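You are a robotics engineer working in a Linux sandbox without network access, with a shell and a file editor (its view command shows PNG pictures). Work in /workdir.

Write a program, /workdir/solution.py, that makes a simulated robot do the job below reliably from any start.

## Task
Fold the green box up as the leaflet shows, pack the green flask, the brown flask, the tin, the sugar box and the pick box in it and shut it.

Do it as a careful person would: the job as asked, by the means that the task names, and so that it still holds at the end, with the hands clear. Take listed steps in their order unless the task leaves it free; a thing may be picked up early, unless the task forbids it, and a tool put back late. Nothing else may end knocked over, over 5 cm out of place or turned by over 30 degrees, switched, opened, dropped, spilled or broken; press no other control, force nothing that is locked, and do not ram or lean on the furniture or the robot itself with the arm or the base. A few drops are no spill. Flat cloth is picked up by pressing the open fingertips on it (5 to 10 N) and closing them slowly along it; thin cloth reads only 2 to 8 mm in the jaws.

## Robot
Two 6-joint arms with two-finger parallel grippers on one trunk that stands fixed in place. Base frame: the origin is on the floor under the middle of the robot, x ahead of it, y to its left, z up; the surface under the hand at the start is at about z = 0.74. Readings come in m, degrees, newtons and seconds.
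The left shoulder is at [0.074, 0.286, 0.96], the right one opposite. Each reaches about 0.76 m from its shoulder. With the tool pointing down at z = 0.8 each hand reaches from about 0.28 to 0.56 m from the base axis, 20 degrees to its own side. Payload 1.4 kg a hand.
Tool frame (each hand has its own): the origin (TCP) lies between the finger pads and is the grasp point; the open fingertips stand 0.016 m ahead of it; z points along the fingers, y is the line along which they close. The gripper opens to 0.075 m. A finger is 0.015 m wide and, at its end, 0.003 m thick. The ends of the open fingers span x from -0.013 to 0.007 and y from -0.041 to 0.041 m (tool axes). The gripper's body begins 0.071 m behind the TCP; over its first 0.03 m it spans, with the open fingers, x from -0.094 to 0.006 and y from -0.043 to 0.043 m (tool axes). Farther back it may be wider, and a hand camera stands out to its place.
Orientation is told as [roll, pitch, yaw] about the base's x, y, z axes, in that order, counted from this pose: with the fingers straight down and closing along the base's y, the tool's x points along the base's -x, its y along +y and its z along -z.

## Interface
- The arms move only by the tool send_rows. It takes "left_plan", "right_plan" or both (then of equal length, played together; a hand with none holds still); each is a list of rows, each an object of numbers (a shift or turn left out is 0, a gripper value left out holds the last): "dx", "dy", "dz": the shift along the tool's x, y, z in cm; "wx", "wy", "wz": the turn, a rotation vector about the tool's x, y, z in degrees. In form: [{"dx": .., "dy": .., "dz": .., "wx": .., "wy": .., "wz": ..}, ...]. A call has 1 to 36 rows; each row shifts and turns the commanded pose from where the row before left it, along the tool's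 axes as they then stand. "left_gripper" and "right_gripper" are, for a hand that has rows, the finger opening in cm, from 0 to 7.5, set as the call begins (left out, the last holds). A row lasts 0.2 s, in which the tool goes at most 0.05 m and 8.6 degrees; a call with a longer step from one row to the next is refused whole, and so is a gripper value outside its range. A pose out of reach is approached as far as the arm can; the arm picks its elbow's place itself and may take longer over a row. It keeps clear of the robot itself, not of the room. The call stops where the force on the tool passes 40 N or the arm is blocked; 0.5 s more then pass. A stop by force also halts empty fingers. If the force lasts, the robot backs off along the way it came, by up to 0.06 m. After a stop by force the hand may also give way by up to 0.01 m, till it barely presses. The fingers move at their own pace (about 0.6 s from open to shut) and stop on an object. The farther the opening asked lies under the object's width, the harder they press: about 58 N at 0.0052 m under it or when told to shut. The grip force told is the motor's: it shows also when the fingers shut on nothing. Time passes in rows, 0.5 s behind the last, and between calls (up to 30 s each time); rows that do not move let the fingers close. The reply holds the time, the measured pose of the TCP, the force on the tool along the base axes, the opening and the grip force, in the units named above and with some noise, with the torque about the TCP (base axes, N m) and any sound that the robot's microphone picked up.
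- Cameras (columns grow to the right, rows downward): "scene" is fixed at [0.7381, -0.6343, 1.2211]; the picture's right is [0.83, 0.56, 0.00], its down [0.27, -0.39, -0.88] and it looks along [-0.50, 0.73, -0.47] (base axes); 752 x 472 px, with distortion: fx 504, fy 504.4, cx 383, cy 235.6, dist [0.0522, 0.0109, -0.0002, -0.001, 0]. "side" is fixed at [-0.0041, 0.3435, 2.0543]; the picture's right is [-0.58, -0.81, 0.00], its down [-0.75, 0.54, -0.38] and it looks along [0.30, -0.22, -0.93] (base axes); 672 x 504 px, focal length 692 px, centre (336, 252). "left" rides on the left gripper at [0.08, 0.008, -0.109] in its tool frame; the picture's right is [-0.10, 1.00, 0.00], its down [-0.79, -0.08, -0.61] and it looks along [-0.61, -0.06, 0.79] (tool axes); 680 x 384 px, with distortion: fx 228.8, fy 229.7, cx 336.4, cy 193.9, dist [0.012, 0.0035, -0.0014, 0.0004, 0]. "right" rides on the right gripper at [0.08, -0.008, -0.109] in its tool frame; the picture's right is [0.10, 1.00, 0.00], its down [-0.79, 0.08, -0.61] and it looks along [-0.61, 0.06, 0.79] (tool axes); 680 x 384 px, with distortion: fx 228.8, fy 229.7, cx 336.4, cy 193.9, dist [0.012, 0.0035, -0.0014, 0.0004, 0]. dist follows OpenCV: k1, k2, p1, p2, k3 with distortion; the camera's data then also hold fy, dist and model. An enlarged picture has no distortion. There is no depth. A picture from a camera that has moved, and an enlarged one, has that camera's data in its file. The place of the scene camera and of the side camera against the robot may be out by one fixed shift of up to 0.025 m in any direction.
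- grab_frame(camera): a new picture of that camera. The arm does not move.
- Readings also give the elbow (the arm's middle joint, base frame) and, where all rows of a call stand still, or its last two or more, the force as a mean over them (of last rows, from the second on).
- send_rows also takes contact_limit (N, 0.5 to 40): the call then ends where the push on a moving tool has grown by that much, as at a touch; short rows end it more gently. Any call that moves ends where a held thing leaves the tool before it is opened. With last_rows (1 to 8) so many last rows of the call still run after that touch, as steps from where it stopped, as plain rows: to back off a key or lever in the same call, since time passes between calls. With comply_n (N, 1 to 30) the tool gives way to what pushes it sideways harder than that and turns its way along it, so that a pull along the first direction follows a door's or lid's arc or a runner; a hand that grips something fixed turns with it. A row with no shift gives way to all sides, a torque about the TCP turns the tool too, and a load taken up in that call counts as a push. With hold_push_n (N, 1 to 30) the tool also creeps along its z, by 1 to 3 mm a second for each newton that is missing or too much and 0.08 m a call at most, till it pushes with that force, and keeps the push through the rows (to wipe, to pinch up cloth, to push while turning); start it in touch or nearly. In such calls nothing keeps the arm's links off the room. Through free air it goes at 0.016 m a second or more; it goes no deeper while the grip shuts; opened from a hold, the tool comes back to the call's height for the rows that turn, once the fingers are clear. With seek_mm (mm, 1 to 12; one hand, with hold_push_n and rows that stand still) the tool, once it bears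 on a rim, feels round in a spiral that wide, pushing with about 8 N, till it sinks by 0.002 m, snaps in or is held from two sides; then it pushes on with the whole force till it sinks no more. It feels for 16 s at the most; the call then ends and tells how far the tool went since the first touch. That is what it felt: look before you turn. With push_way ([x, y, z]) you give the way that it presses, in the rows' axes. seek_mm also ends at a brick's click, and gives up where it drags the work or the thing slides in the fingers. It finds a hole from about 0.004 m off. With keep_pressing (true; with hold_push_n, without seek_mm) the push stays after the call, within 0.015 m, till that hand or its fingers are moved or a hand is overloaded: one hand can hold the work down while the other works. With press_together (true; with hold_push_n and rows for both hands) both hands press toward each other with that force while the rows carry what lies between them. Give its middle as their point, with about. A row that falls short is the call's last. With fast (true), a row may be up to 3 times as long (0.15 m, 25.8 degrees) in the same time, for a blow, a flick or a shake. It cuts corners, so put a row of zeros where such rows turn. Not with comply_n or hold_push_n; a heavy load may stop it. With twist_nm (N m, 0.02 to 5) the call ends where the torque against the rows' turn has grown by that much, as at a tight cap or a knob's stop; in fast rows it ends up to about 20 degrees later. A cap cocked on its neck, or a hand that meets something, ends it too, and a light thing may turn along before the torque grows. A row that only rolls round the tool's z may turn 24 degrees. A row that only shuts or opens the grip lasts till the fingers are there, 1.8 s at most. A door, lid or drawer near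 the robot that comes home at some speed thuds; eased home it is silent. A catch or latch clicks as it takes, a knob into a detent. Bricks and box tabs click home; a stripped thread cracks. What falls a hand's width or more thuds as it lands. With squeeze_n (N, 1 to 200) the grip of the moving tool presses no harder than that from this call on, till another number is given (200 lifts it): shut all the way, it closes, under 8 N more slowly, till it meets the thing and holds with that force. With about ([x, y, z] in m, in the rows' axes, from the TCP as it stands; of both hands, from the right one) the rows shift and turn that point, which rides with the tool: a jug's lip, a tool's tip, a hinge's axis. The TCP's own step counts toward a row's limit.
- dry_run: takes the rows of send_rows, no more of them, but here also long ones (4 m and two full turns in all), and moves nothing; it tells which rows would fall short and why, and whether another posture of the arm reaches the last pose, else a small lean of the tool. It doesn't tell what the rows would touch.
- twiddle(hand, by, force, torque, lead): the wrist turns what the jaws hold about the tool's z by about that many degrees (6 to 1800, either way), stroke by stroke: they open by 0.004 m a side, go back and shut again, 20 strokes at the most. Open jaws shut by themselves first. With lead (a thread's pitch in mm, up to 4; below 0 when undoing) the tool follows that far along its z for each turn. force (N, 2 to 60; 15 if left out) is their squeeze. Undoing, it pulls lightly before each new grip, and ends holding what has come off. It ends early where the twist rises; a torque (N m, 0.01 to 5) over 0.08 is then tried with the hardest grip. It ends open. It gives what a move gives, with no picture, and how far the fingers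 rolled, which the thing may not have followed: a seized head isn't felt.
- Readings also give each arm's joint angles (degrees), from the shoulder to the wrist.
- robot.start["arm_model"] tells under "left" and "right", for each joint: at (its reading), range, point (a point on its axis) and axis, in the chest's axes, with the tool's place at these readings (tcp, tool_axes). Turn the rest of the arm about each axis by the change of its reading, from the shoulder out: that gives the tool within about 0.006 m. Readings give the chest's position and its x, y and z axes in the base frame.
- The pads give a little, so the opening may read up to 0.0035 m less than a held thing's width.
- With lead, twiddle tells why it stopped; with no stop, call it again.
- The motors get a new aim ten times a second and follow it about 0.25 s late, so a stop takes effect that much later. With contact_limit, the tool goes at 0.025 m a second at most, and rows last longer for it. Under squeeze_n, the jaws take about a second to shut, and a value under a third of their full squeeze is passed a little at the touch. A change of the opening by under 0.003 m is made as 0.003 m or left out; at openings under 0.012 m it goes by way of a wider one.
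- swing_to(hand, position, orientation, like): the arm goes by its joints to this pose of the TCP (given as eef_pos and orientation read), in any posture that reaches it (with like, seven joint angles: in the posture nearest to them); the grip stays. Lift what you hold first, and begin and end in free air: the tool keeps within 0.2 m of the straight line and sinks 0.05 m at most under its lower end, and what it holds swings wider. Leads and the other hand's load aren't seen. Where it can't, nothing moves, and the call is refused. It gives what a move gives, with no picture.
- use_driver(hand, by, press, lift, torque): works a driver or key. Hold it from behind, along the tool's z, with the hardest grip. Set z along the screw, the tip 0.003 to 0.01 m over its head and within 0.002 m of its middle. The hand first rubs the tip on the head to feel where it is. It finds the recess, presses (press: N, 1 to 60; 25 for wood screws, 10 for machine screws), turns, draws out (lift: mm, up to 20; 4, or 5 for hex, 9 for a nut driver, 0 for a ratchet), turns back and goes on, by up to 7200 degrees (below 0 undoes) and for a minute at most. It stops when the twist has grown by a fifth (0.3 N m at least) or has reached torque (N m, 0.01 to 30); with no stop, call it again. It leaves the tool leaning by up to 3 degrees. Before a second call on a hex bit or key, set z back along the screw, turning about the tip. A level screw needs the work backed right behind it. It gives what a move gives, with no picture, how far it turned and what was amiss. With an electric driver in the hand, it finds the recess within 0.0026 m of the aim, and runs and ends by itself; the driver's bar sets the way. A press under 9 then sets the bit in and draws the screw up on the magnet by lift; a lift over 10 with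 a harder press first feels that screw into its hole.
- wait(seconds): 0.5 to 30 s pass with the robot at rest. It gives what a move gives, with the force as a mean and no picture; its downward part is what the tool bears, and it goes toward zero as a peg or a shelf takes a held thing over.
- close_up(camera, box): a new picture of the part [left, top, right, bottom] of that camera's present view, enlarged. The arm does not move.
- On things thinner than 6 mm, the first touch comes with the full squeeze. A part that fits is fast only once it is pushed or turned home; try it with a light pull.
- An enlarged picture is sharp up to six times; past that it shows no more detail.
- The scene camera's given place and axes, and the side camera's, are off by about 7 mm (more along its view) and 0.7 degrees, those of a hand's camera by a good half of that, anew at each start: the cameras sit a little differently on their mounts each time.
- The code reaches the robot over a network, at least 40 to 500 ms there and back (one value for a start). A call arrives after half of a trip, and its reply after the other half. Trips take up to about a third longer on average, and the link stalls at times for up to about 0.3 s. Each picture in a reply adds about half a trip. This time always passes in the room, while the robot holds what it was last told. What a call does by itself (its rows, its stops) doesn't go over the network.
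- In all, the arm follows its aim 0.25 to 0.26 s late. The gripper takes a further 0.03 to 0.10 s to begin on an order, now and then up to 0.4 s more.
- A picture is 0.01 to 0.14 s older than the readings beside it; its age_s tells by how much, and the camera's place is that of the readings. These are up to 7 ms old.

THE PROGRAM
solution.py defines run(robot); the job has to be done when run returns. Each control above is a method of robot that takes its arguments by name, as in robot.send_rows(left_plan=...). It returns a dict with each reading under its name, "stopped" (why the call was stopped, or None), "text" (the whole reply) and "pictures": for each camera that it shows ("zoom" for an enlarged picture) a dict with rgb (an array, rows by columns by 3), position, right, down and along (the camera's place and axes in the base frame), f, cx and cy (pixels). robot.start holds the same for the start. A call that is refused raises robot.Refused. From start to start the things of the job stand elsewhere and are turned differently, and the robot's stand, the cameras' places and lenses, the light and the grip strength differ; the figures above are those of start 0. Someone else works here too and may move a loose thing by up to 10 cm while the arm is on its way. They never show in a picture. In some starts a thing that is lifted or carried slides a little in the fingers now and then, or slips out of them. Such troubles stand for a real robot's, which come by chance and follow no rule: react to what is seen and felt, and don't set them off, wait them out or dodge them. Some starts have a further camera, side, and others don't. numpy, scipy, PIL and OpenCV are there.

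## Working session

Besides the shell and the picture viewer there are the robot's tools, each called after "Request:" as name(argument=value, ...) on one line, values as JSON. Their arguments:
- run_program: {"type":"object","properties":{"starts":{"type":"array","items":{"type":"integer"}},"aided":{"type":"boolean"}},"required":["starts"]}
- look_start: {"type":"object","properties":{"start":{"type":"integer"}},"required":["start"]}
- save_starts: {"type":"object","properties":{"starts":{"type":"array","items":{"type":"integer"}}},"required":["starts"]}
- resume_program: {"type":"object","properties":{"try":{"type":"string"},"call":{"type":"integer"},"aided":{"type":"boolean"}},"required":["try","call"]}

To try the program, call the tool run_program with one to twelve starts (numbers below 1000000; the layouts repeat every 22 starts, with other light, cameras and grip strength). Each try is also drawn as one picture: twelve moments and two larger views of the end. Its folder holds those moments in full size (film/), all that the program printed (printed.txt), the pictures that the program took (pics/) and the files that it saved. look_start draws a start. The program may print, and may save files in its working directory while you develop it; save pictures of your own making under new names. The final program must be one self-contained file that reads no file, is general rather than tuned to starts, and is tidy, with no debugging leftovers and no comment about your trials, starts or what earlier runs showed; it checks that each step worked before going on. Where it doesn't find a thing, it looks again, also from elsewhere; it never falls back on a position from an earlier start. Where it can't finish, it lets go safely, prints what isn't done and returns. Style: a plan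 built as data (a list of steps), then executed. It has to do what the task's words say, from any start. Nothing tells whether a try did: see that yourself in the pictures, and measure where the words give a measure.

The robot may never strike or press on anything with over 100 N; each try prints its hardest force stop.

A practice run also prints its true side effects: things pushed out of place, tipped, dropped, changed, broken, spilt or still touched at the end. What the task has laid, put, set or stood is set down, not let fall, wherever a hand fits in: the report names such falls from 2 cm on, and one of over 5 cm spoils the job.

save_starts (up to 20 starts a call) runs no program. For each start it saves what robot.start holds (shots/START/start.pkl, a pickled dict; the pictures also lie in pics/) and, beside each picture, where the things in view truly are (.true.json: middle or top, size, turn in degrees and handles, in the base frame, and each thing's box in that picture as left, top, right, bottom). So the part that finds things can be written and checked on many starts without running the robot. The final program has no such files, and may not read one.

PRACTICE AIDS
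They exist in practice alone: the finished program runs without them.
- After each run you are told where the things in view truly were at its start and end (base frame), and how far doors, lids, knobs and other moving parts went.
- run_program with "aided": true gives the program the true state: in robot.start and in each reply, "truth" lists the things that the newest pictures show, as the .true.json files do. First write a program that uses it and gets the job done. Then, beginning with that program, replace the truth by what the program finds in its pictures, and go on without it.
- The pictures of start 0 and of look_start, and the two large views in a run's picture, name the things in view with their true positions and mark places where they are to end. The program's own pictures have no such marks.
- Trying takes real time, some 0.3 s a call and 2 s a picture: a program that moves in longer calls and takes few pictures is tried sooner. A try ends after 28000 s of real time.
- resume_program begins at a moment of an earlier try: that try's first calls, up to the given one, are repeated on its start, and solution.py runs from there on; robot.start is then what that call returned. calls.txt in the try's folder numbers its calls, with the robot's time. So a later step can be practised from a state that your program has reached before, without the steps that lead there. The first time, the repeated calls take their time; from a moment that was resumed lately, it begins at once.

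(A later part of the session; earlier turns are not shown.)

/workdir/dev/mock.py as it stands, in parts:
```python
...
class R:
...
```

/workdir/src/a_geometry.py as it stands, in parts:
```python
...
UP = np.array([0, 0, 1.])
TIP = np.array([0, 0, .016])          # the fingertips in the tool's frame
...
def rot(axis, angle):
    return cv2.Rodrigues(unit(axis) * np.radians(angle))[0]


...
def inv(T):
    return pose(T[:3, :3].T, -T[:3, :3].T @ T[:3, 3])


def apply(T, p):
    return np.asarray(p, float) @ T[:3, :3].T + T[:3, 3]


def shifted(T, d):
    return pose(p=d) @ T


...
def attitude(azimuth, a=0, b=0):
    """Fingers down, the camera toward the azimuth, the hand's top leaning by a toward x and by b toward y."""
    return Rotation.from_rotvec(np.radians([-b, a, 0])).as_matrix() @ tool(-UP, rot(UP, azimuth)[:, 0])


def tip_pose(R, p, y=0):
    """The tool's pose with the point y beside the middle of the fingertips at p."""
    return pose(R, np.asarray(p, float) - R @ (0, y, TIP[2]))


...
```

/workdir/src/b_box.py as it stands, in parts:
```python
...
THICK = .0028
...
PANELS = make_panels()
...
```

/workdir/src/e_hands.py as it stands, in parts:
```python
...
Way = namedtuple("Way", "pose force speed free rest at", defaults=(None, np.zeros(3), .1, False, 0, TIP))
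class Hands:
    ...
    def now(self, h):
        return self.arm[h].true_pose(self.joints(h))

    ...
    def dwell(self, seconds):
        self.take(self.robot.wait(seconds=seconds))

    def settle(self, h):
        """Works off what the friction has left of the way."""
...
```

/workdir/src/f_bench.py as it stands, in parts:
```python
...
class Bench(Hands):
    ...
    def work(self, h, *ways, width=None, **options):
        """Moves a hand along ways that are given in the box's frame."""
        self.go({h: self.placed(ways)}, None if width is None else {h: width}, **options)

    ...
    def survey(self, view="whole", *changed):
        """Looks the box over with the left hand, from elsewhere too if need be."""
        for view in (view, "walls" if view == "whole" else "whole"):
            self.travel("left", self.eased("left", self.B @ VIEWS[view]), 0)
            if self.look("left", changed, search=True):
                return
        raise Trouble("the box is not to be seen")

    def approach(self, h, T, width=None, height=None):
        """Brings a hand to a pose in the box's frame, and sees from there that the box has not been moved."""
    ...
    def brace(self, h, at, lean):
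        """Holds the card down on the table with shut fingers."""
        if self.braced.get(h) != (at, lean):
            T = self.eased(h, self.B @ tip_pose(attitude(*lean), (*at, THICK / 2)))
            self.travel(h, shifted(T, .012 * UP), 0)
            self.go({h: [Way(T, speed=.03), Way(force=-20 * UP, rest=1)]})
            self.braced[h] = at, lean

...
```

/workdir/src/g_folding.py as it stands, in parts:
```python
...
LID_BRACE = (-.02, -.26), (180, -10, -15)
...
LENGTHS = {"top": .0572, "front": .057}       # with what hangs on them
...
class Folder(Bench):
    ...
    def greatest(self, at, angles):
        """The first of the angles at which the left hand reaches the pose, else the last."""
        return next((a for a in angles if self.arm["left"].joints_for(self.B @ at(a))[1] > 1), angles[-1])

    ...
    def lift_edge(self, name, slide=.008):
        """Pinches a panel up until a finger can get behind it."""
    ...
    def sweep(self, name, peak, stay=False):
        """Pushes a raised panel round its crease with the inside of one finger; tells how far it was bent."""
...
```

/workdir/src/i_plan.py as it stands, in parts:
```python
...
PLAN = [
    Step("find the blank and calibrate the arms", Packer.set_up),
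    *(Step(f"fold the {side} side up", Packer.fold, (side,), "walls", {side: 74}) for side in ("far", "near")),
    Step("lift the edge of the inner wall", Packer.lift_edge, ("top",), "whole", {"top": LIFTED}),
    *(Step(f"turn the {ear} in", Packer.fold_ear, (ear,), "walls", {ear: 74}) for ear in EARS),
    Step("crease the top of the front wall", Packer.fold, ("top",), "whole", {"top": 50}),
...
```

```bash
cd /workdir
cat > dev/x2.py <<'E'
def crease_top(self, peak=32):
    root, width = PANELS["top"].at + (-.025, 0, 0), .014
    def upright(z, gap=.006, push=2, width=width):
        return Way(tip_pose(attitude(180), root + (0, gap, z), width / 2), np.array([0, -push, 0]), .05, at=(0, width / 2, TIP[2]))
    def rolled(angle, press=20, push=6, rest=0):
        T = tip_pose(rot((1, 0, 0), angle) @ attitude(180), root + (0, -.007, THICK / 2), -.006)
        return Way(T, np.array([0, -push, -press]), .03, rest=rest, at=(0, -.004, TIP[2]))
    self.lift_edge("top")
    self.brace("right", *LID_BRACE)
    self.sweep("top", 58, stay=True)
    self.work("left", upright(.036, .002), width=width)
    self.work("left", upright(.003), rolled(0, push=2))
    self.work("left", rolled(0, rest=4), width=0, squeeze_n=17)
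    for a in (8, 16, 24, peak): self.work("left", rolled(a - 4), rolled(a))
    self.dwell(6)
    self.work("left", rolled(peak / 2, 0, 0), upright(.006, .012, 0, .024), width=.024, squeeze_n=200)
    self.work("left", upright(.075, .022, 0, .024))
    self.angles["top"] = 75
    self.survey("whole", "top")
def lock_front(self):
    def at(roll, width, z, push=0, down=0, finger=1, rest=0):
        T = tip_pose(rot((1, 0, 0), -roll) @ attitude(180), (-.02, .0832, z), width / 2)
        return Way(T, np.array([0, -push, -down]), .04, rest=rest, at=(0, finger * width / 2, TIP[2]))
    self.lift_edge("front", max(.02, .008 + LENGTHS["top"] * np.cos(np.radians(self.angles["top"] - 12))))
    self.brace("right", *LID_BRACE)
    self.sweep("front", 92, stay=True)
    roll = self.greatest(lambda angle: at(angle, .038, .044).pose, range(45, 34, -2))
    for push in (4, 5.5, 7, 8.5):
        self.work("left", at(roll, .075, .044, push, rest=1))
        if apply(inv(self.B) @ self.now("left"), (0, .0375, TIP[2]))[1] < .0852:
            break
    for width in (.062, .05, .038):
        self.work("left", at(roll, width, .044, push), width=width)
    self.work("left", at(roll, .026, .044, push, 3), width=.026)
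    self.work("left", at(30, .021, .044, push, 7, -1), width=.021)
    self.work("left", at(15, .017, .044, push - 1, 11, -1), width=.017)
    self.work("left", at(0, .017, .044, push - 2, 14, -1, 1))
    self.work("left", at(0, .017, .038, push - 2, 14, -1, 1))
    self.dwell(5)
    self.work("left", at(0, .027, .032, 0, 4, -1), width=.027)
    self.work("left", at(0, .027, .003, 0, 4, -1))
    for width in (.02, .012):
        self.work("left", at(0, width, .003, finger=-1, rest=1), width=width)
    self.work("left", at(0, .009, .003, finger=-1, rest=3), width=0, squeeze_n=15)
    self.work("left", Way(rest=2), at(0, .009, .075)._replace(speed=.08), width=.03, squeeze_n=200)
    for u in (.055, -.055):
        T = tip_pose(attitude(90, 0, 0), (u, .0765, .057))
        self.work("left", Way(shifted(T, .015 * UP)), width=.012); self.settle("left")
        self.work("left", Way(T, speed=.03), Way(force=-12 * UP, rest=1))
        self.work("left", Way(force=-25 * UP, rest=1))
        self.work("left", Way(), Way(shifted(T, .015 * UP)))
    self.angles["front"] = 90
PLAN[8] = PLAN[8]._replace(action=crease_top, arguments=())
PLAN[9] = PLAN[9]._replace(action=lock_front)
E
cat dev/mk.sh; dev/mk.sh 10 069_start5 9 dev/x2.py; awk '/STEP 9 /,0' runs/067_start7/trace.txt | grep -E "lock_front|survey LOOK" | head -18 | cut -c1-170; echo; awk '/STEP 9 /,0' runs/067_start4/trace.txt | grep -E "sweep|lock_front|survey LOOK" | cut -c1-170
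```

```text
#!/bin/bash
# mk.sh final | mk.sh [LAST] [RUNDIR FIRST] [extra.py]
cd /workdir; cat src/*.py > solution.py
[ "$1" = final ] && exit
cat dev/rig.py >> solution.py
if [ -n "$2" ]; then d=$(basename $(ls -d runs/$2*)); echo "RESUME, FIRST, LAST = '$d/ck_$3.pkl', $3, ${1:-None}" >> solution.py; echo $d $(grep " CK $3\$" runs/$d/trace.txt); else echo "RESUME, FIRST, LAST = None, 0, ${1:-None}" >> solution.py; fi
[ -n "$4" ] && cat $4 >> solution.py
python -m py_compile solution.py
069_start5 179 mark CK 9
238 survey LOOK n236 s0.95 c0.95 k2 front:27~2.1/22 B 429 349 2 box -0 -0 -0  
243 lock_front L -21 85 45 e -1 2 1 F 1 -3 -1 w75/1 box 2 -3 -0 NFE=89 front=83 top=67  
244 lock_front L -21 82 48 e -1 -1 4 F 0 -3 -1 w62/1 box 2 -3 -0 front=86  
245 lock_front L -21 82 47 e -1 -2 3 F 0 -3 -1 w50/1 box 2 -3 -0   
246 lock_front L -21 81 48 e -1 -2 4 F 0 -3 -1 w38/0 box 2 -3 -0 NFE=91  
247 lock_front L -21 83 35 e -1 -0 3 F 0 0 -5 w38/0 box 2 -3 -0 near=90 front=88 top=97 inner=30  
248 lock_front L -21 84 34 e -1 1 6 F - w26/2 box 2 -3 -0 inner=46  stopped in row 1 (left hand): the held thing left the tool; the commanded pose is now the measured one
249 lock_front L -21 85 33 e -1 2 5 F 0 0 -6 w26/3 box 2 -3 -0   
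250 lock_front L -21 84 33 e -1 0 11 F - w18/8 box 2 -3 -0 inner=63  stopped in row 1 (left hand): the held thing left the tool; the commanded pose is now the measured on
251 lock_front L -21 84 32 e -1 1 10 F 0 0 -9 w18/8 box 2 -3 -0   
252 lock_front L -19 55 27 e 1 -1 -3 F -0 0 -5 w27/2 box 2 -3 -0 inner=52  
253 lock_front L -18 62 4 e 2 6 1 F 0 -1 -4 w36/0 box 2 -3 -0 top=86 inner=78  
254 lock_front L -19 66 5 e 1 3 2 F - w20/1 box 2 -3 -0 top=70 inner=106  stopped in row 1 (left hand): the held thing left the tool; the commanded pose is now the measur
255 lock_front L -19 67 5 e 1 3 2 F -0 -0 -1 w20/0 box 2 -3 -0   
256 lock_front L -20 73 5 e 0 -1 2 F -0 0 -1 w12/11 box 2 -3 -0   
257 lock_front L -20 75 5 e 0 0 2 F -0 -0 -1 w9/26 box 2 -3 -0 front=90 inner=110  
258 lock_front L -17 85 88 e 3 2 3 F -0 -0 -1 w30/0 box 2 -3 -0   
260 survey LOOK n226 s0.96 c0.97 k2 front:88~1.0/90 B 427 350 2 box 2 -1 -0  

205 survey LOOK n207 s0.81 c0.94 k2 front:21~2.3/22 B 387 348 -7 box -1 0 -0  
210 sweep L -23 80 45 e -3 -2 -0 F 0 -3 1 w75/0 box 0 -3 -0 t3 near=84 NFE=91 front=86 top=68 FFE=94  
211 lock_front L -22 89 39 e -2 5 -5 F 2 -3 1 w75/0 box 0 -3 -0 NFE=87 front=74 FFE=87  
212 lock_front L -22 90 41 e -2 7 -3 F 1 -4 -2 w63/6 box 0 -3 -0 t2 front=70 top=78  
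213 lock_front L -22 90 41 e -2 6 -3 F - w50/1 box 0 -3 -0 t2 front=73 top=81 inner=8  stopped in row 1 (left hand): the held thing left the tool; the commanded pose is n
214 lock_front L -21 89 40 e -1 6 -4 F 1 -4 -2 w50/1 box 0 -3 -0 t2   
215 lock_front L -21 85 41 e -1 2 -3 F 2 -2 -0 w39/3 box 0 -3 -0 NFE=94 front=80 FFE=96  
216 lock_front L -20 82 47 e -0 -1 15 F 0 1 -11 w38/0 box 0 -3 -0 near=91 NFE=106 front=91 top=86 inner=15 FFE=107  
217 lock_front L -22 81 47 e -2 -2 19 F -0 2 -13 w31/18 box 0 -3 -0 top=82 inner=24  
218 lock_front L -21 80 48 e -1 -3 26 F -0 2 -17 w23/32 box 0 -3 -0 top=78 inner=32 FFE=105  
219 lock_front L -20 57 49 e -0 0 19 F -0 0 -16 w27/0 box 0 -3 -0 NFE=104 top=83 inner=23  
220 lock_front L -16 87 87 e 4 3 2 F -1 -1 -1 w30/0 box 0 -3 -0 near=86 NFE=87 front=51 top=71 inner=13 FFE=86  
222 survey LOOK n311 s0.96 c0.92 k2 front:49~1.3/51 B 386 348 -7 box -0 0 -0  
230 survey LOOK n333 s0.97 c0.92 k2 front:49~1.3/50 B 386 346 -7 box 0 1 -0  
236 sweep L -20 79 47 e -0 -3 2 F 0 -3 -1 w75/1 box -1 -1 -0 t3 NFE=96 front=91 top=66 FFE=98  
237 lock_front L -19 85 41 e 1 2 -3 F 1 -3 -0 w75/1 box -1 -0 -0 NFE=89 front=85 FFE=89  
238 lock_front L -20 83 43 e 0 -1 -1 F 0 -3 -1 w62/1 box -1 -0 -0 NFE=92 front=88 FFE=94  
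239 lock_front L -20 82 44 e -0 -1 0 F 1 -2 -0 w50/1 box -1 -0 -0 t2   
240 lock_front L -20 83 42 e 0 -0 -2 F 1 -3 -1 w38/1 box -1 -0 -0 top=64  
241 lock_front L -19 83 33 e 1 0 1 F 0 0 -4 w38/0 box -1 -0 -0 near=90 front=91 top=98 inner=25  
242 lock_front L -20 85 33 e -0 2 5 F - w28/6 box -1 -0 -0 inner=38 FFE=92  stopped in row 1 (left hand): the held thing left the tool; the commanded pose is now the meas
243 lock_front L -20 86 32 e 0 2 4 F -0 -0 -6 w28/5 box -1 -0 -0   
244 lock_front L -20 85 31 e 0 2 9 F -0 0 -9 w18/5 box -1 -0 -0 inner=58  
245 lock_front L -19 57 29 e 1 1 -1 F -0 -0 -4 w27/2 box -1 -0 -0 NFE=90 inner=46 FFE=90  
246 lock_front L -19 57 9 e 1 1 6 F -0 0 -8 w27/4 box -1 -0 -0 inner=59  
247 lock_front L -19 65 9 e 1 1 6 F -0 0 -4 w22/20 box -1 -0 -0 front=89 top=89 inner=75  
248 lock_front L -20 71 9 e 0 -3 6 F -0 1 -4 w22/16 box -1 -0 -0   
249 lock_front L -20 73 9 e 0 -1 6 F -0 1 -4 w18/25 box -1 -0 -0 top=78 inner=90  
250 lock_front L -17 86 87 e 3 3 2 F -0 -0 1 w30/0 box -1 -0 -0 top=75 inner=96  
252 survey LOOK n228 s0.95 c0.95 k2 front:87~1.0/89 B 386 348 -7 box 1 0 -0  
```

```bash
cd /workdir && sed -i 's/at(roll, .075, .044, push, rest=1)/at(roll, .075, .044, push, 2, rest=1)/; s/at(roll, width, .044, push), width=width/at(roll, width, .044, push, 2), width=width/' dev/x2.py && dev/mk.sh 10 069_start5 9 dev/x2.py
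```

```text
069_start5 179 mark CK 9
```

Request:
resume_program(try="069_start5", call=179, aided=true)

```text
start 5: the program ran to its end; ended at 544 s after 46 calls; force stops 0; side effects: kit box inner is still touched; kit box lid is still touched; picture: runs/070_start5/film.png
truly, at the start (base frame, m): green box middle [0.377, 0.145, 0.741], turned 174.0 degrees; green flask middle [0.343, -0.379, 0.758], turned -93.0 degrees; green box inside top [0.377, 0.143, 0.743], turned 174.0 degrees; brown flask middle [0.267, -0.375, 0.758], turned -93.0 degrees; tin middle [0.481, -0.341, 0.757], turned -93.0 degrees; sugar box middle [0.477, -0.431, 0.758], turned -93.0 degrees; pick box middle [0.412, -0.383, 0.757], turned -93.0 degrees; green box right lid wing middle [0.231, -0.055, 0.741], turned to 0.0 degrees (shut 90.0, open 0.0); green box right back ear middle [0.233, 0.053, 0.741], turned to 0.0 degrees (shut 90.0, open 0.0); green box lid middle [0.353, -0.065, 0.741], turned to 0.0 degrees (shut 90.0, open 0.0); green box back wall middle [0.365, 0.037, 0.741], turned to -0.0 degrees (shut 90.0, open 0.0); green box right side middle [0.245, 0.159, 0.741], turned to 0.0 degrees (shut 90.0, open 0.0); green box lid flap middle [0.342, -0.163, 0.741], turned to 0.0 degrees (shut 90.0, open 0.0); green box left lid wing middle [0.474, -0.082, 0.741], turned to 0.0 degrees (shut 90.0, open 0.0); kit goods board middle [0.374, -0.381, 0.744], turned -93.0 degrees; green box left back ear middle [0.497, 0.023, 0.741], turned to 0.0 degrees (shut 90.0, open 0.0)
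truly, at the end (base frame, m): green box middle [0.384, 0.35, 0.742], turned 179.0 degrees; green flask middle [0.343, -0.379, 0.758], turned -93.0 degrees; green box inside top [0.384, 0.348, 0.743], turned 179.0 degrees; brown flask middle [0.267, -0.375, 0.758], turned -93.0 degrees; tin middle [0.481, -0.341, 0.757], turned -93.0 degrees; sugar box middle [0.477, -0.431, 0.758], turned -93.0 degrees; pick box middle [0.412, -0.383, 0.757], turned -93.0 degrees; green box lid flap middle [0.379, 0.04, 0.742], turned to 0.2 degrees (shut 90.0, open 0.0); green box lid middle [0.381, 0.139, 0.741], turned to -0.0 degrees (shut 90.0, open 0.0); green box right front ear middle [0.308, 0.432, 0.769], turned to 84.4 degrees (shut 90.0, open 0.0); green box inner wall middle [0.386, 0.448, 0.796], turned to 75.0 degrees (shut 90.0, open 0.0); green box wall top middle [0.387, 0.471, 0.781], turned to 34.8 degrees (shut 90.0, open 0.0); green box front wall middle [0.386, 0.451, 0.76], turned to 43.3 degrees (shut 90.0, open 0.0); green box right side middle [0.277, 0.352, 0.768], turned to 87.7 degrees (shut 90.0, open 0.0); green box right lid wing middle [0.258, 0.137, 0.742], turned to 0.1 degrees (shut 90.0, open 0.0); green box left front ear middle [0.466, 0.428, 0.771], turned to 87.5 degrees (shut 90.0, open 0.0)
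truly, parts that move: green box right lid wing turns from 90 (shut) to 0 (open) degrees: 0 at the start, 0 to 0.1 on the way, 0.1 at the end; green box right back ear turns from 90 (shut) to 0 (open) degrees: 0 at the start, 0 to 85.2 on the way, 85.2 at the end; green box lid turns from 90 (shut) to 0 (open) degrees: 0 at the start, 0 to 0.3 on the way, -0 at the end; green box back wall turns from 90 (shut) to 0 (open) degrees: -0 at the start, -0 to -0 on the way, -0 at the end; green box right side turns from 90 (shut) to 0 (open) degrees: 0 at the start, 0 to 90.8 on the way, 87.7 at the end; green box lid flap turns from 90 (shut) to 0 (open) degrees: 0 at the start, 0 to 0.2 on the way, 0.2 at the end; green box left lid wing turns from 90 (shut) to 0 (open) degrees: 0 at the start, 0 to 0.1 on the way, 0.1 at the end; green box left back ear turns from 90 (shut) to 0 (open) degrees: 0 at the start, 0 to 83.2 on the way, 83.2 at the end
front=43 calls 225 sim 544 real 138
```

```bash
cd /workdir && cat runs/070_start5/trace.txt | grep -E "sweep|lock_front" | cut -c1-200
```

```text
196 sweep L -21 80 45 e -1 -2 -0 F 0 -3 -1 w75/0 box -1 -1 0 near=86 NFE=90 front=90 FFE=92  
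197 lock_front L -21 83 38 e -1 -1 -6 F 0 -4 -1 w75/0 box -1 -1 0 front=86 FFE=89  
198 lock_front L -21 81 40 e -1 -2 -4 F -0 -4 -3 w62/1 box -1 -1 0 front=89  
199 lock_front L -21 80 40 e -1 -3 -4 F -0 -4 -3 w50/0 box -1 -1 0 FFE=92  
200 lock_front L -22 80 41 e -2 -3 -3 F -0 -4 -2 w38/0 box -1 -1 0 top=35 inner=39  
201 lock_front L -22 81 45 e -2 -3 1 F 0 -4 -3 w27/2 box -1 -1 0 top=38 inner=42  
202 lock_front L -21 62 57 e -1 -3 3 F 0 -5 -10 w21/1 box -1 -2 0 NFE=99 front=91 top=51 inner=47 FFE=96  
203 lock_front L -22 65 53 e -2 -2 5 F - w17/4 box -1 -2 0 NFE=93 top=48 inner=76 FFE=94  stopped in row 3 (left hand): the held thing left the tool; the commanded pose is now the measured one
204 lock_front L -21 64 52 e -1 -3 3 F 0 -3 -13 w17/4 box -1 -2 0   
205 lock_front L -21 63 46 e -1 -3 2 F -0 -2 -17 w18/5 box -1 -2 0 top=52 inner=85  
206 lock_front L -22 64 44 e -2 -3 6 F 0 -1 -18 w18/5 box -1 -2 0 inner=88  
207 lock_front L -21 64 30 e -1 -3 -8 F -0 -2 -10 w17/5 box -1 -2 0 top=59 inner=102 FFE=92  
208 lock_front L -21 56 26 e -1 0 -6 F 0 -0 -1 w26/3 box -1 -1 0 NFE=90 front=89 top=53 inner=99 FFE=90  
209 lock_front L -19 57 2 e 1 0 -1 F -0 -0 -4 w26/2 box -1 -1 0 top=55 inner=105  
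210 lock_front L -20 64 3 e -0 1 0 F - w20/4 box -1 -2 0 inner=112  stopped in row 2 (left hand): the held thing left the tool; the commanded pose is now the measured one
211 lock_front L -20 65 3 e -0 1 0 F 0 -0 0 w19/3 box -1 -2 0   
212 lock_front L -21 72 4 e -1 0 1 F - w13/2 box -1 -2 0 near=88 top=57 inner=118  stopped in row 2 (left hand): the held thing left the tool; the commanded pose is now the measured one
213 lock_front L -21 73 3 e -1 2 0 F 0 -0 -0 w12/2 box -1 -2 0   
214 lock_front L -21 75 3 e -1 1 0 F 0 -0 -0 w9/12 box -1 -2 0 top=59 inner=120  
215 lock_front L -15 84 77 e 5 0 2 F -1 0 -1 w30/0 box -1 -1 0 NFE=85 front=52 top=32 inner=71 FFE=87  
216 lock_front L 48 76 72 e -7 -1 0 F 1 0 -1 w12/0 box -1 -1 0   
218 lock_front L 57 70 53 e 2 -6 -4 F -1 1 -10 w12/0 box -1 -1 0 NFE=88 front=55 top=36 inner=85 far=90 FFE=92  
219 lock_front L 53 69 50 e -2 -7 -7 F -1 0 -23 w12/0 box -1 -1 0   
220 lock_front L 60 72 72 e 5 -4 0 F -1 1 -0 w12/0 box -1 -1 0 NFE=86 front=53 top=33 inner=72 far=84 FFE=88  
221 lock_front L -50 74 73 e 5 -2 1 F -1 1 -1 w12/0 box -2 -1 0 front=49  
223 lock_front L -53 76 55 e 2 -0 -2 F -0 -0 -10 w12/0 box -2 -1 0 near=91 front=42 top=37 inner=88 FFE=91  
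224 lock_front L -57 74 53 e -2 -2 -4 F -0 -1 -22 w12/0 box -2 -1 0 NFE=88  
225 lock_front L -53 79 70 e 2 2 -2 F -1 -1 5 w12/0 box -2 -1 0 near=88 NFE=84 top=35 inner=76 FFE=88  
```

```bash
cd /workdir
cat > dev/x2.py <<'E'
def crease_top(self, lean=32, peak=32):
    root, width = PANELS["top"].at + (-.025, 0, 0), .014
    def under(angle, radius, gap=0, force=(0, 0, 0), width=.075, rest=0):
        out = rot((1, 0, 0), angle) @ (0, 1, 0); R = rot((1, 0, 0), -lean) @ attitude(180)
        tip = root + out * radius + R[:, 2] * min(.013, radius * out[2] / np.cos(np.radians(lean)) - .001) + (0, gap + .002, 0)
        return Way(tip_pose(R, tip, width / 2), np.array(force, float), .04, rest=rest, at=(0, width / 2, TIP[2]))
    def rolled(angle, press=8, push=0, rest=0, width=.003, z=0):
        T = tip_pose(rot((1, 0, 0), angle) @ attitude(180), root + (0, .002, THICK / 2 + z), -width / 2)
        return Way(T, np.array([0, -push, -press]), .03, rest=rest, at=(0, -width / 2, TIP[2]))
    self.lift_edge("top")
    self.brace("right", *LID_BRACE)
    start, L, end = self.angles["top"], LENGTHS["top"], 90 - lean
    self.approach("left", shifted(under(start, L, .015).pose, .015 * UP), .075)
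    self.work("left", under(start, L, .015), under(start, L, 0, (0, -2, 0)), *(under(a, L, 0, (0, -3.5, 0)) for a in np.linspace(start, end, 5)[1:]))
    self.work("left", under(end, L, .001, (0, -2, 0), width), width=width)
    foot_ = tip_pose(rot((1, 0, 0), -lean) @ attitude(180), root + (0, .007, 0), width / 2)
    self.work("left", Way(foot_, np.array([0, -2, -2.]), .04, at=(0, width / 2, TIP[2])))
    self.work("left", Way(foot_, np.array([0, -5, -8.]), .04, rest=2, at=(0, width / 2, TIP[2])))
    self.work("left", rolled(-lean, rest=3, push=2), width=0, squeeze_n=20)
    self.work("left", rolled(-lean, rest=2, push=2), width=0, squeeze_n=200)
    for a in np.linspace(-lean, peak, 6)[1:]: self.work("left", rolled(a - 6), rolled(a))
    self.dwell(6)
    self.work("left", rolled(peak / 2, 2), rolled(0, 0, z=.004, width=.024), width=.024)
    self.work("left", Way(shifted(rolled(0, width=.024).pose, (0, -.002, .075))))
    self.angles["top"] = 75
    self.survey("whole", "top")
def lock_front(self):
    def at(roll, width, z, push=0, down=0, finger=1, rest=0):
        T = tip_pose(rot((1, 0, 0), -roll) @ attitude(180), (-.02, .0832, z), width / 2)
        return Way(T, np.array([0, -push, -down]), .04, rest=rest, at=(0, finger * width / 2, TIP[2]))
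    self.lift_edge("front", max(.02, .008 + LENGTHS["top"] * np.cos(np.radians(self.angles["top"] - 12))))
    self.brace("right", *LID_BRACE)
    self.sweep("front", 92, stay=True)
    roll = self.greatest(lambda angle: at(angle, .038, .044).pose, range(45, 34, -2))
    for push in (4, 5.5, 7, 8.5):
        self.work("left", at(roll, .075, .044, push, 1, rest=1))
        if apply(inv(self.B) @ self.now("left"), (0, .0375, TIP[2]))[1] < .0842:
            break
    for width in (.062, .05, .038):
        self.work("left", at(roll, width, .044, push, 1), width=width)
    self.work("left", at(20, .038, .044, push - 1, 2), at(0, .038, .042, 1, 4), at(0, .038, .032, 0, 4))
    self.work("left", at(0, .038, .002, 0, 4, -1, 1))
    for width in (.03, .022):
        self.work("left", at(0, width, .002, 0, 1, -1), width=width)
    self.work("left", at(0, .016, .002, 0, 1, -1, 3), width=.016, squeeze_n=30)
    self.work("left", at(0, .012, .002, 0, 1, -1, 3), width=.012, squeeze_n=30)
    self.work("left", at(0, .009, .002, 0, 1, -1, 3), width=0, squeeze_n=15)
    self.work("left", Way(rest=2), at(0, .009, .075)._replace(speed=.08), width=.03, squeeze_n=200)
    for u in (.055, -.055):
        T = tip_pose(attitude(90, 0, 0), (u, .0765, .057))
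        self.work("left", Way(shifted(T, .015 * UP)), width=.012); self.settle("left")
        self.work("left", Way(T, speed=.03), Way(force=-12 * UP, rest=1))
        self.work("left", Way(force=-25 * UP, rest=1))
        self.work("left", Way(), Way(shifted(T, .015 * UP)))
    self.angles["front"] = 90
PLAN[8] = PLAN[8]._replace(action=crease_top, arguments=())
PLAN[9] = PLAN[9]._replace(action=lock_front)
E
cat dev/mock.py | head -60; dev/mk.sh 10 067_start7 9 dev/x2.py
```

```text
"""Ideal robot and ideal eyes, to catch crashes and reach problems: mock.py starts..."""
import sys, os, glob, json, pickle, io, contextlib, time, traceback
ns={}; exec(compile(open('/workdir/solution.py').read(),'solution.py','exec'),ns); globals().update(ns)
D='/tmp/mock%d'%os.getpid(); os.makedirs(D,exist_ok=True); os.chdir(D); VERB=os.environ.get('V')
class R:
    class Refused(Exception): pass
    def __init__(s,k):
        s.start=pickle.load(open('/workdir/shots/%d/start.pkl'%k,'rb')); s.cmd={h:read_pose(s.start,h) for h in HANDS}; s.r=dict(s.start); s.rows=0; s.low=(9,); s.T={}; s.margin=(99,'')
        for f in glob.glob('/workdir/shots/%d/pics/*.true.json'%k):
            for t in json.load(open(f))['things']: s.T[t['name']]=t
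    def send_rows(s,**a):
        s.rows+=len(a.get('left_plan') or a['right_plan']); assert len(a.get('left_plan') or a['right_plan'])<=36
        for h in HANDS:
            for r in a.get(h+'_plan',[]):
                d=[r.get(x,0) for x in('dx','dy','dz','wx','wy','wz')]
                assert np.linalg.norm(d[:3])<=5 and np.linalg.norm(d[3:])<=8.6,d
                s.cmd[h]=nudge(s.cmd[h],np.r_[np.array(d[:3])/100,np.radians(d[3:])]); s.low=min(s.low,(round(s.cmd[h][0,3],3),h,[f.name for f in traceback.extract_stack() if f.name not in('go','work','travel','send','call','send_rows')][-2:])) if s.cmd[h][0,3]<s.low[0] else s.low
            T=fk(h,s.job.aim[h]); s.r[h+'_eef_pos']=list(T[:3,3]); s.r[h+'_orientation']=list(Rotation.from_matrix(T[:3,:3]@DOWN).as_euler('xyz',degrees=True))
            if h+'_gripper' in a: s.r[h+'_gripper_width']=max(a[h+'_gripper']/100,.009*(a.get('squeeze_n')==30),s.job.span*(a.get('squeeze_n',99)<20) if hasattr(s.job,'span') else 0)
        return dict(s.r,pictures={},stopped=None,text='',heard='click' if a.get('squeeze_n')==30 else None)
    def swing_to(s,**a): return s.wait(0)
    def wait(s,seconds): return dict(s.r,pictures={},stopped=None,text='')
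class M(ns['Rig']):
    def find_flat(s): b=s.robot.r.T['green box']; return planar(*b['centre'][:2],FLOOR,b['yaw']+180)
    def learn(s,h,T): s.travel(h,s.eased(h,T),0,.09); s.arm[h].seen.append(0)
    def look(s,h,changed=(),search=False): return True
    def mark(s,n): pass
    def spot(s,h,name,near,span):
        s.wanted=name; t=s.robot.r.T[name]; X=s.lying.get(name); X=planar(*t['centre'][:2],TABLE+BOARD,t['yaw']) if X is None else X
        X=s.B@s.intray[name] if name in s.intray else X
        return X if np.abs(X[:2,3]-near[:2]).max()<span+.01 else None
    lying={}; intray={}
    def lay(s,T): X=T@s.carried[2]; s.lying={**s.lying,s.carried[1]:planar(*X[:3,3],yaw_of(X))}; s.intray={**s.intray,**({s.carried[1]:inv(s.B)@s.lying[s.carried[1]]} if X[1,3]>.12 else {})}; super().lay(T)
    def grasp_for(s,h,name,X,to):
        G,spin=super().grasp_for(h,name,X,to); s.span=GOODS[name].across(spin)
        if VERB: print(h[0],name[:5],spin,np.round(rotvec(attitude(spin).T@G[:3,:3]))[:2])
        return G,spin
    def __init__(s,robot):
        super().__init__(robot); robot.job=s
    def track(s,h,ways):
        rows=super().track(h,ways); Q=np.array([r[0] for r in rows]); m=np.minimum(Q-LIMITS[:,0],LIMITS[:,1]-Q); m[:,2]=Q[:,2]-14-10; r=s.robot.r
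        if m.min()<r.margin[0]: r.margin=(round(m.min()),h,'J%d'%(m.min(0).argmin()+1),*[f.name for f in traceback.extract_stack() if f.name not in('go','work','travel','track','<dictcomp>')][-2:])
        return rows
ns['Rig']=M
for k in map(int,sys.argv[1:]):
    r=R(k); t0=time.time(); print(k,end=' '); buf=io.StringIO()
    with contextlib.redirect_stdout(buf): ns['run'](r)
    L=buf.getvalue().splitlines(); print(*dict.fromkeys(L[:-1]),L[-1][L[-1].index('calls'):][:9],'rows',r.rows,r.low,r.margin,'cpu %.0f'%(time.time()-t0),sep=' | ')
067_start7 225 mark CK 9
```

Request:
resume_program(try="067_start7", call=225, aided=true)

```text
start 7: the program ran to its end; ended at 768 s after 43 calls; force stops 0; side effects: kit box lid is still touched; picture: runs/071_start7/film.png
truly, at the start (base frame, m): green box middle [0.499, 0.258, 0.741], turned -170.0 degrees; green flask middle [0.511, -0.27, 0.758], turned -115.0 degrees; green box inside top [0.499, 0.256, 0.743], turned -170.0 degrees; brown flask middle [0.442, -0.238, 0.758], turned -115.0 degrees; tin middle [0.653, -0.288, 0.757], turned -115.0 degrees; sugar box middle [0.614, -0.37, 0.758], turned -115.0 degrees; pick box middle [0.573, -0.3, 0.757], turned -115.0 degrees; green box right back ear middle [0.386, 0.129, 0.741], turned to 0.0 degrees (shut 90.0, open 0.0); green box right lid wing middle [0.414, 0.026, 0.741], turned to 0.0 degrees (shut 90.0, open 0.0); green box right side middle [0.367, 0.235, 0.741], turned to 0.0 degrees (shut 90.0, open 0.0); green box lid middle [0.535, 0.05, 0.741], turned to 0.0 degrees (shut 90.0, open 0.0); green box back wall middle [0.517, 0.151, 0.741], turned to -0.0 degrees (shut 90.0, open 0.0); green box right front ear middle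 [0.349, 0.341, 0.741], turned to -0.0 degrees (shut 90.0, open 0.0); green box lid flap middle [0.551, -0.047, 0.741], turned to 0.0 degrees (shut 90.0, open 0.0); green box front wall middle [0.48, 0.365, 0.741], turned to -0.0 degrees (shut 90.0, open 0.0); kit goods board middle [0.539, -0.284, 0.744], turned -115.0 degrees
truly, at the end (base frame, m): green box middle [0.418, 0.359, 0.742], turned -177.0 degrees; green flask middle [0.511, -0.27, 0.758], turned -115.0 degrees; green box inside top [0.419, 0.358, 0.743], turned -177.0 degrees; brown flask middle [0.442, -0.238, 0.758], turned -115.0 degrees; tin middle [0.653, -0.288, 0.757], turned -115.0 degrees; sugar box middle [0.614, -0.37, 0.758], turned -115.0 degrees; pick box middle [0.573, -0.3, 0.757], turned -115.0 degrees; green box lid flap middle [0.435, 0.05, 0.741], turned to 0.1 degrees (shut 90.0, open 0.0); green box lid middle [0.43, 0.148, 0.741], turned to 0.0 degrees (shut 90.0, open 0.0); green box wall top middle [0.414, 0.438, 0.795], turned to 90.4 degrees (shut 90.0, open 0.0); green box right front ear middle [0.337, 0.434, 0.768], turned to 89.6 degrees (shut 90.0, open 0.0); green box inner wall middle [0.414, 0.434, 0.768], turned to 88.9 degrees (shut 90.0, open 0.0); green box front wall middle [0.414, 0.441, 0.768], turned to 89.5 degrees (shut 90.0, open 0.0); green box right lid wing middle [0.308, 0.139, 0.742], turned to 0.1 degrees (shut 90.0, open 0.0); green box right side middle [0.312, 0.354, 0.768], turned to 89.4 degrees (shut 90.0, open 0.0); green box left front ear middle [0.491, 0.442, 0.768], turned to 89.6 degrees (shut 90.0, open 0.0)
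truly, parts that move: green box right back ear turns from 90 (shut) to 0 (open) degrees: 0 at the start, -18.3 to 144.9 on the way, 85.2 at the end; green box right lid wing turns from 90 (shut) to 0 (open) degrees: 0 at the start, 0 to 0.1 on the way, 0.1 at the end; green box right side turns from 90 (shut) to 0 (open) degrees: 0 at the start, 0 to 144 on the way, 89.4 at the end; green box lid turns from 90 (shut) to 0 (open) degrees: 0 at the start, 0 to 1 on the way, 0 at the end; green box back wall turns from 90 (shut) to 0 (open) degrees: -0 at the start, -0.6 to 0.1 on the way, -0 at the end; green box right front ear turns from 90 (shut) to 0 (open) degrees: -0 at the start, -18.1 to 147.2 on the way, 89.6 at the end; green box lid flap turns from 90 (shut) to 0 (open) degrees: 0 at the start, 0 to 0.1 on the way, 0.1 at the end; green box front wall turns from 90 (shut) to 0 (open) degrees: -0 at the start, -0.1 to 89.9 on the way, 89.5 at the end
front=90 calls 268 sim 767 real 159
```

```bash
cd /workdir && cat runs/071_start7/trace.txt | grep -E "sweep|lock_front" | cut -c1-150
```

```text
243 sweep L -22 80 47 e -2 -2 2 F 0 -3 -2 w75/0 box 0 -3 -0 t2 near=85 NFE=93 front=88 FFE=90  
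244 lock_front L -21 84 43 e -1 1 -1 F 0 -4 -2 w75/1 box 0 -3 -0 NFE=89 front=83 top=67  
245 lock_front L -21 82 45 e -1 -1 1 F -0 -4 -2 w62/1 box 0 -3 -0 front=86  
246 lock_front L -21 81 46 e -1 -2 2 F 0 -4 -2 w50/1 box 0 -3 -0 NFE=92 front=88  
247 lock_front L -22 81 45 e -2 -2 1 F -0 -4 -3 w38/1 box 0 -3 -0   
248 lock_front L -21 82 34 e -1 -1 2 F 0 0 -4 w38/1 box 0 -3 -0 near=90 top=98 inner=29  
249 lock_front L -20 45 4 e -0 0 2 F 0 -0 -5 w37/6 box 0 -3 -0 NFE=90 inner=50  
250 lock_front L -20 53 5 e -0 0 3 F - w31/1 box 1 -3 -0 inner=58  stopped in row 1 (left hand): the held thing left the tool; the commanded pose is n
251 lock_front L -20 53 5 e -0 -0 3 F - w30/2 box 0 -3 -0 inner=60  stopped in row 1 (left hand): the held thing left the tool; the commanded pose is 
252 lock_front L -20 54 5 e -0 1 3 F 0 -0 -3 w30/1 box 0 -3 -0   
253 lock_front L -21 61 5 e -1 0 3 F 0 -0 -3 w24/17 box 0 -3 -0 top=88 inner=76  
254 lock_front L -21 67 5 e -1 -0 3 F 0 0 -3 w17/18 box 0 -3 -0 top=75 inner=95  
255 lock_front L -21 71 5 e -1 -0 3 F - w12/8 box 0 -3 -0 front=90 top=70 inner=106  stopped in row 4 (left hand): the held thing left the tool; the c
256 lock_front L -21 72 5 e -1 1 3 F 0 0 -4 w12/8 box 0 -3 -0   
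257 lock_front L -21 75 5 e -1 1 3 F 0 -0 -4 w9/16 box 0 -3 -0 top=73  
258 lock_front L -20 88 78 e 0 5 3 F 0 -1 -1 w30/0 box 0 -3 -0 top=82 inner=98 click, click 
259 lock_front L 54 81 73 e -1 5 1 F 0 -1 -0 w12/0 box 0 -3 -0   
261 lock_front L 54 76 56 e -1 -0 -1 F 0 0 -12 w12/0 box 0 -3 -0 top=88 inner=92  
262 lock_front L 51 75 54 e -4 -2 -3 F -0 0 -25 w12/0 box 0 -3 -0 top=90 inner=89  
263 lock_front L 56 77 74 e 1 1 2 F -0 -0 0 w12/0 box 0 -3 -0   
264 lock_front L -57 77 73 e -2 0 1 F 0 0 -1 w12/0 box 0 -3 -0   
266 lock_front L -56 76 57 e -1 -1 -0 F 0 0 -12 w12/0 box 0 -3 -0   
267 lock_front L -58 75 55 e -3 -1 -2 F -0 -0 -25 w12/0 box 0 -3 -0   
268 lock_front L -53 78 72 e 2 1 -0 F -0 -0 1 w12/0 box 0 -3 -0   
```

```bash
cd /workdir && dev/mk.sh 10 "" "" dev/x2.py; python dev/mock.py 5 4; dev/mk.sh 10 067_start5 8 dev/x2.py
```

```text
5 calls 182 | rows | 1804 | (np.float64(0.247), 'left', ['lift_edge', 'pinch']) | (1, 'right', 'J4', 'station', 'park') | cpu 8
4 calls 177 | rows | 1762 | (np.float64(0.245), 'left', ['lift_edge', 'pinch']) | (6, 'left', 'J4', 'crease_top', 'approach') | cpu 7
067_start5 162 mark CK 8
```

Request:
resume_program(try="067_start5", call=162, aided=true)

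```text
start 5: the program ran to its end; ended at 539 s after 62 calls; force stops 0; side effects: kit box lid is still touched; picture: runs/072_start5/film.png
truly, at the start (base frame, m): green box middle [0.377, 0.145, 0.741], turned 174.0 degrees; green flask middle [0.343, -0.379, 0.758], turned -93.0 degrees; green box inside top [0.377, 0.143, 0.743], turned 174.0 degrees; brown flask middle [0.267, -0.375, 0.758], turned -93.0 degrees; tin middle [0.481, -0.341, 0.757], turned -93.0 degrees; sugar box middle [0.477, -0.431, 0.758], turned -93.0 degrees; pick box middle [0.412, -0.383, 0.757], turned -93.0 degrees; green box right lid wing middle [0.231, -0.055, 0.741], turned to 0.0 degrees (shut 90.0, open 0.0); green box right back ear middle [0.233, 0.053, 0.741], turned to 0.0 degrees (shut 90.0, open 0.0); green box lid middle [0.353, -0.065, 0.741], turned to 0.0 degrees (shut 90.0, open 0.0); green box back wall middle [0.365, 0.037, 0.741], turned to -0.0 degrees (shut 90.0, open 0.0); green box right side middle [0.245, 0.159, 0.741], turned to 0.0 degrees (shut 90.0, open 0.0); green box lid flap middle [0.342, -0.163, 0.741], turned to 0.0 degrees (shut 90.0, open 0.0); green box left lid wing middle [0.474, -0.082, 0.741], turned to 0.0 degrees (shut 90.0, open 0.0); kit goods board middle [0.374, -0.381, 0.744], turned -93.0 degrees; green box left back ear middle [0.497, 0.023, 0.741], turned to 0.0 degrees (shut 90.0, open 0.0)
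truly, at the end (base frame, m): green box middle [0.388, 0.349, 0.742], turned 178.0 degrees; green flask middle [0.343, -0.379, 0.758], turned -93.0 degrees; green box inside top [0.388, 0.348, 0.743], turned 178.0 degrees; brown flask middle [0.267, -0.375, 0.758], turned -93.0 degrees; tin middle [0.481, -0.341, 0.757], turned -93.0 degrees; sugar box middle [0.477, -0.431, 0.758], turned -93.0 degrees; pick box middle [0.412, -0.383, 0.757], turned -93.0 degrees; green box lid flap middle [0.379, 0.04, 0.741], turned to 0.1 degrees (shut 90.0, open 0.0); green box wall top middle [0.391, 0.428, 0.796], turned to 70.2 degrees (shut 90.0, open 0.0); green box lid middle [0.382, 0.138, 0.741], turned to 0.0 degrees (shut 90.0, open 0.0); green box right front ear middle [0.313, 0.43, 0.768], turned to 89.6 degrees (shut 90.0, open 0.0); green box inner wall middle [0.391, 0.423, 0.771], turned to 107.3 degrees (shut 90.0, open 0.0); green box front wall middle [0.391, 0.431, 0.768], turned to 89.7 degrees (shut 90.0, open 0.0); green box right side middle [0.282, 0.353, 0.768], turned to 89.3 degrees (shut 90.0, open 0.0); green box right lid wing middle [0.259, 0.138, 0.742], turned to 0.1 degrees (shut 90.0, open 0.0); green box left front ear middle [0.469, 0.425, 0.769], turned to 89.6 degrees (shut 90.0, open 0.0)
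truly, parts that move: green box right lid wing turns from 90 (shut) to 0 (open) degrees: 0 at the start, 0 to 0.1 on the way, 0.1 at the end; green box right back ear turns from 90 (shut) to 0 (open) degrees: 0 at the start, 0 to 85.2 on the way, 84.9 at the end; green box lid turns from 90 (shut) to 0 (open) degrees: 0 at the start, 0 to 5 on the way, 0 at the end; green box back wall turns from 90 (shut) to 0 (open) degrees: -0 at the start, -0 to -0 on the way, -0 at the end; green box right side turns from 90 (shut) to 0 (open) degrees: 0 at the start, 0 to 90.5 on the way, 89.3 at the end; green box lid flap turns from 90 (shut) to 0 (open) degrees: 0 at the start, 0 to 0.1 on the way, 0.1 at the end; green box left lid wing turns from 90 (shut) to 0 (open) degrees: 0 at the start, 0 to 0.1 on the way, 0.1 at the end; green box left back ear turns from 90 (shut) to 0 (open) degrees: 0 at the start, 0 to 83.2 on the way, 83.2 at the end
top=57 front=90 calls 224 sim 539 real 187
```

```bash
cd /workdir && cat runs/072_start5/trace.txt | grep -E "sweep|lock_front|crease_top|survey LOOK|pinch" | cut -c1-130
```

```text
166 crease_top L -23 149 38 e 2 -11 0 F -1 -2 -2 w75/0 box -2 -1 0 t8 lid=4 front=6 top=10 inner=18  
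167 crease_top L -30 144 43 e -5 -18 6 F 1 2 1 w14/2 box -2 -1 0 t10   
168 crease_top L -26 145 1 e -1 3 1 F -0 -4 -6 w14/1 box -1 0 0 lid=0 top=15 inner=23  
169 crease_top L -26 144 0 e -1 2 0 F -0 -7 -12 w14/1 box -1 0 0   
170 crease_top L -25 137 2 e -0 -0 0 F -0 -3 -10 w4/23 box -1 0 0 front=1 top=30 inner=27  
171 crease_top L -25 137 2 e -0 -0 0 F -0 -3 -10 w3/56 box -1 0 0 top=41 inner=19  
172 crease_top L -25 137 3 e -0 -0 2 F -1 -1 -12 w3/55 box -1 0 0 top=53  
173 crease_top L -26 136 3 e -1 -1 2 F -0 0 -10 w3/55 box -1 0 0 top=68 inner=17  
174 crease_top L -26 135 3 e -1 -2 2 F 0 1 -9 w3/55 box -1 0 0 top=82 inner=15  
175 crease_top L -26 134 3 e -1 -3 1 F 0 1 -9 w3/55 box -1 0 0 top=96  
176 crease_top L -26 133 6 e -1 -4 5 F 1 1 -9 w3/55 box -1 0 0 front=5 top=100 inner=18 FFE=89  
177 crease_top L -26 134 6 e -1 -3 5 F 1 2 -10 w3/55 box -1 0 0   
178 crease_top L -26 137 3 e -1 -0 -2 F -0 -0 0 w24/0 box 2 0 -1 front=0 top=57 inner=13 FFE=87  
179 crease_top L -21 148 77 e 4 1 0 F -1 -0 -1 w24/0 box 2 0 -1   
181 survey LOOK n241 s0.93 c0.95 k2 top:69~1.5/57 B 387 344 -2 box -0 1 -0  
187 pinch L -14 136 0 e 6 -2 2 F -1 -3 -6 w66/2 box -1 -0 -0 top=66  
188 pinch L -15 90 -0 e 5 -2 -0 F -1 -5 -20 w66/2 box -0 -0 -0 top=69  
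189 pinch L -15 90 -0 e 5 -2 -0 F -1 -5 -20 w63/8 box -1 -0 -0 top=76  
190 pinch L -16 70 -0 e 4 -3 -1 F -1 -7 -20 w59/10 box -0 -0 -0 front=7 top=84  
191 pinch L -12 73 -3 e 8 0 -5 F -1 -9 -18 w50/10 box -0 -0 -0 front=45 top=87  
192 pinch L -18 112 40 e 2 6 -1 F -0 -1 -1 w74/0 box -0 -0 -0 front=21 top=58  
195 survey LOOK n241 s0.93 c0.95 k2 front:24~1.9/21 B 386 344 -2 box 1 1 0  
200 sweep L -20 81 47 e -0 -1 2 F 0 -3 -2 w75/2 box -0 -0 0 near=85 NFE=92 front=89 top=56 FFE=95  
201 lock_front L -21 81 43 e -1 -2 -1 F -0 -4 -2 w75/1 box -0 -0 0   
202 lock_front L -21 80 45 e -1 -3 1 F -0 -4 -2 w62/1 box -0 -0 0 NFE=94  
203 lock_front L -21 81 44 e -1 -2 -0 F -0 -4 -2 w50/1 box -1 -0 0   
204 lock_front L -21 81 44 e -1 -2 -0 F -0 -4 -2 w38/1 box -1 -1 0   
205 lock_front L -20 83 34 e -0 -0 2 F 0 0 -5 w38/0 box -1 -1 0 near=90 top=98 inner=26 FFE=93  
206 lock_front L -19 50 2 e 1 5 -0 F 0 -1 -4 w38/0 box -1 -1 0 NFE=92 inner=56  
207 lock_front L -19 55 3 e 1 2 1 F - w30/3 box -1 -1 0 NFE=90 inner=58 FFE=90  stopped in row 1 (left hand): the held thing left 
208 lock_front L -20 55 3 e 0 2 1 F 0 -0 -2 w30/2 box -1 -1 0   
209 lock_front L -20 66 3 e 0 4 1 F - w22/0 box -1 -1 0 top=72 inner=101  stopped in row 1 (left hand): the held thing left the to
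210 lock_front L -21 65 3 e -1 4 1 F 0 -1 -2 w22/0 box -1 -1 0   
211 lock_front L -21 69 3 e -1 2 1 F 0 -0 -1 w18/0 box -1 -1 0   
212 lock_front L -21 73 3 e -1 1 1 F 0 -0 -1 w13/10 box -1 -1 0 top=70 inner=106  
213 lock_front L -21 76 3 e -1 2 1 F 0 -0 -2 w9/17 box -1 -1 0 inner=110  
214 lock_front L -17 89 77 e 3 6 2 F -0 -1 -2 w30/0 box -1 -1 0   
215 lock_front L 54 79 73 e -1 3 1 F 0 -0 -2 w12/0 box -1 -1 0 far=88  
217 lock_front L 54 74 55 e -1 -2 -2 F -0 0 -11 w12/0 box -1 -1 0 inner=108  
218 lock_front L 50 73 51 e -5 -4 -6 F -1 0 -23 w12/0 box -1 -1 0   
219 lock_front L 58 77 75 e 3 0 3 F -0 0 -0 w12/0 box -1 -1 0   
220 lock_front L -58 76 73 e -3 -1 1 F 1 0 -1 w12/0 box -1 -1 0   
222 lock_front L -58 76 56 e -3 -1 -1 F 0 -0 -11 w12/0 box -1 -1 0   
223 lock_front L -62 74 54 e -7 -3 -3 F 0 -1 -24 w12/0 box -1 -1 0   
224 lock_front L -54 78 70 e 1 1 -2 F -0 -1 3 w12/0 box -1 -1 0   
```

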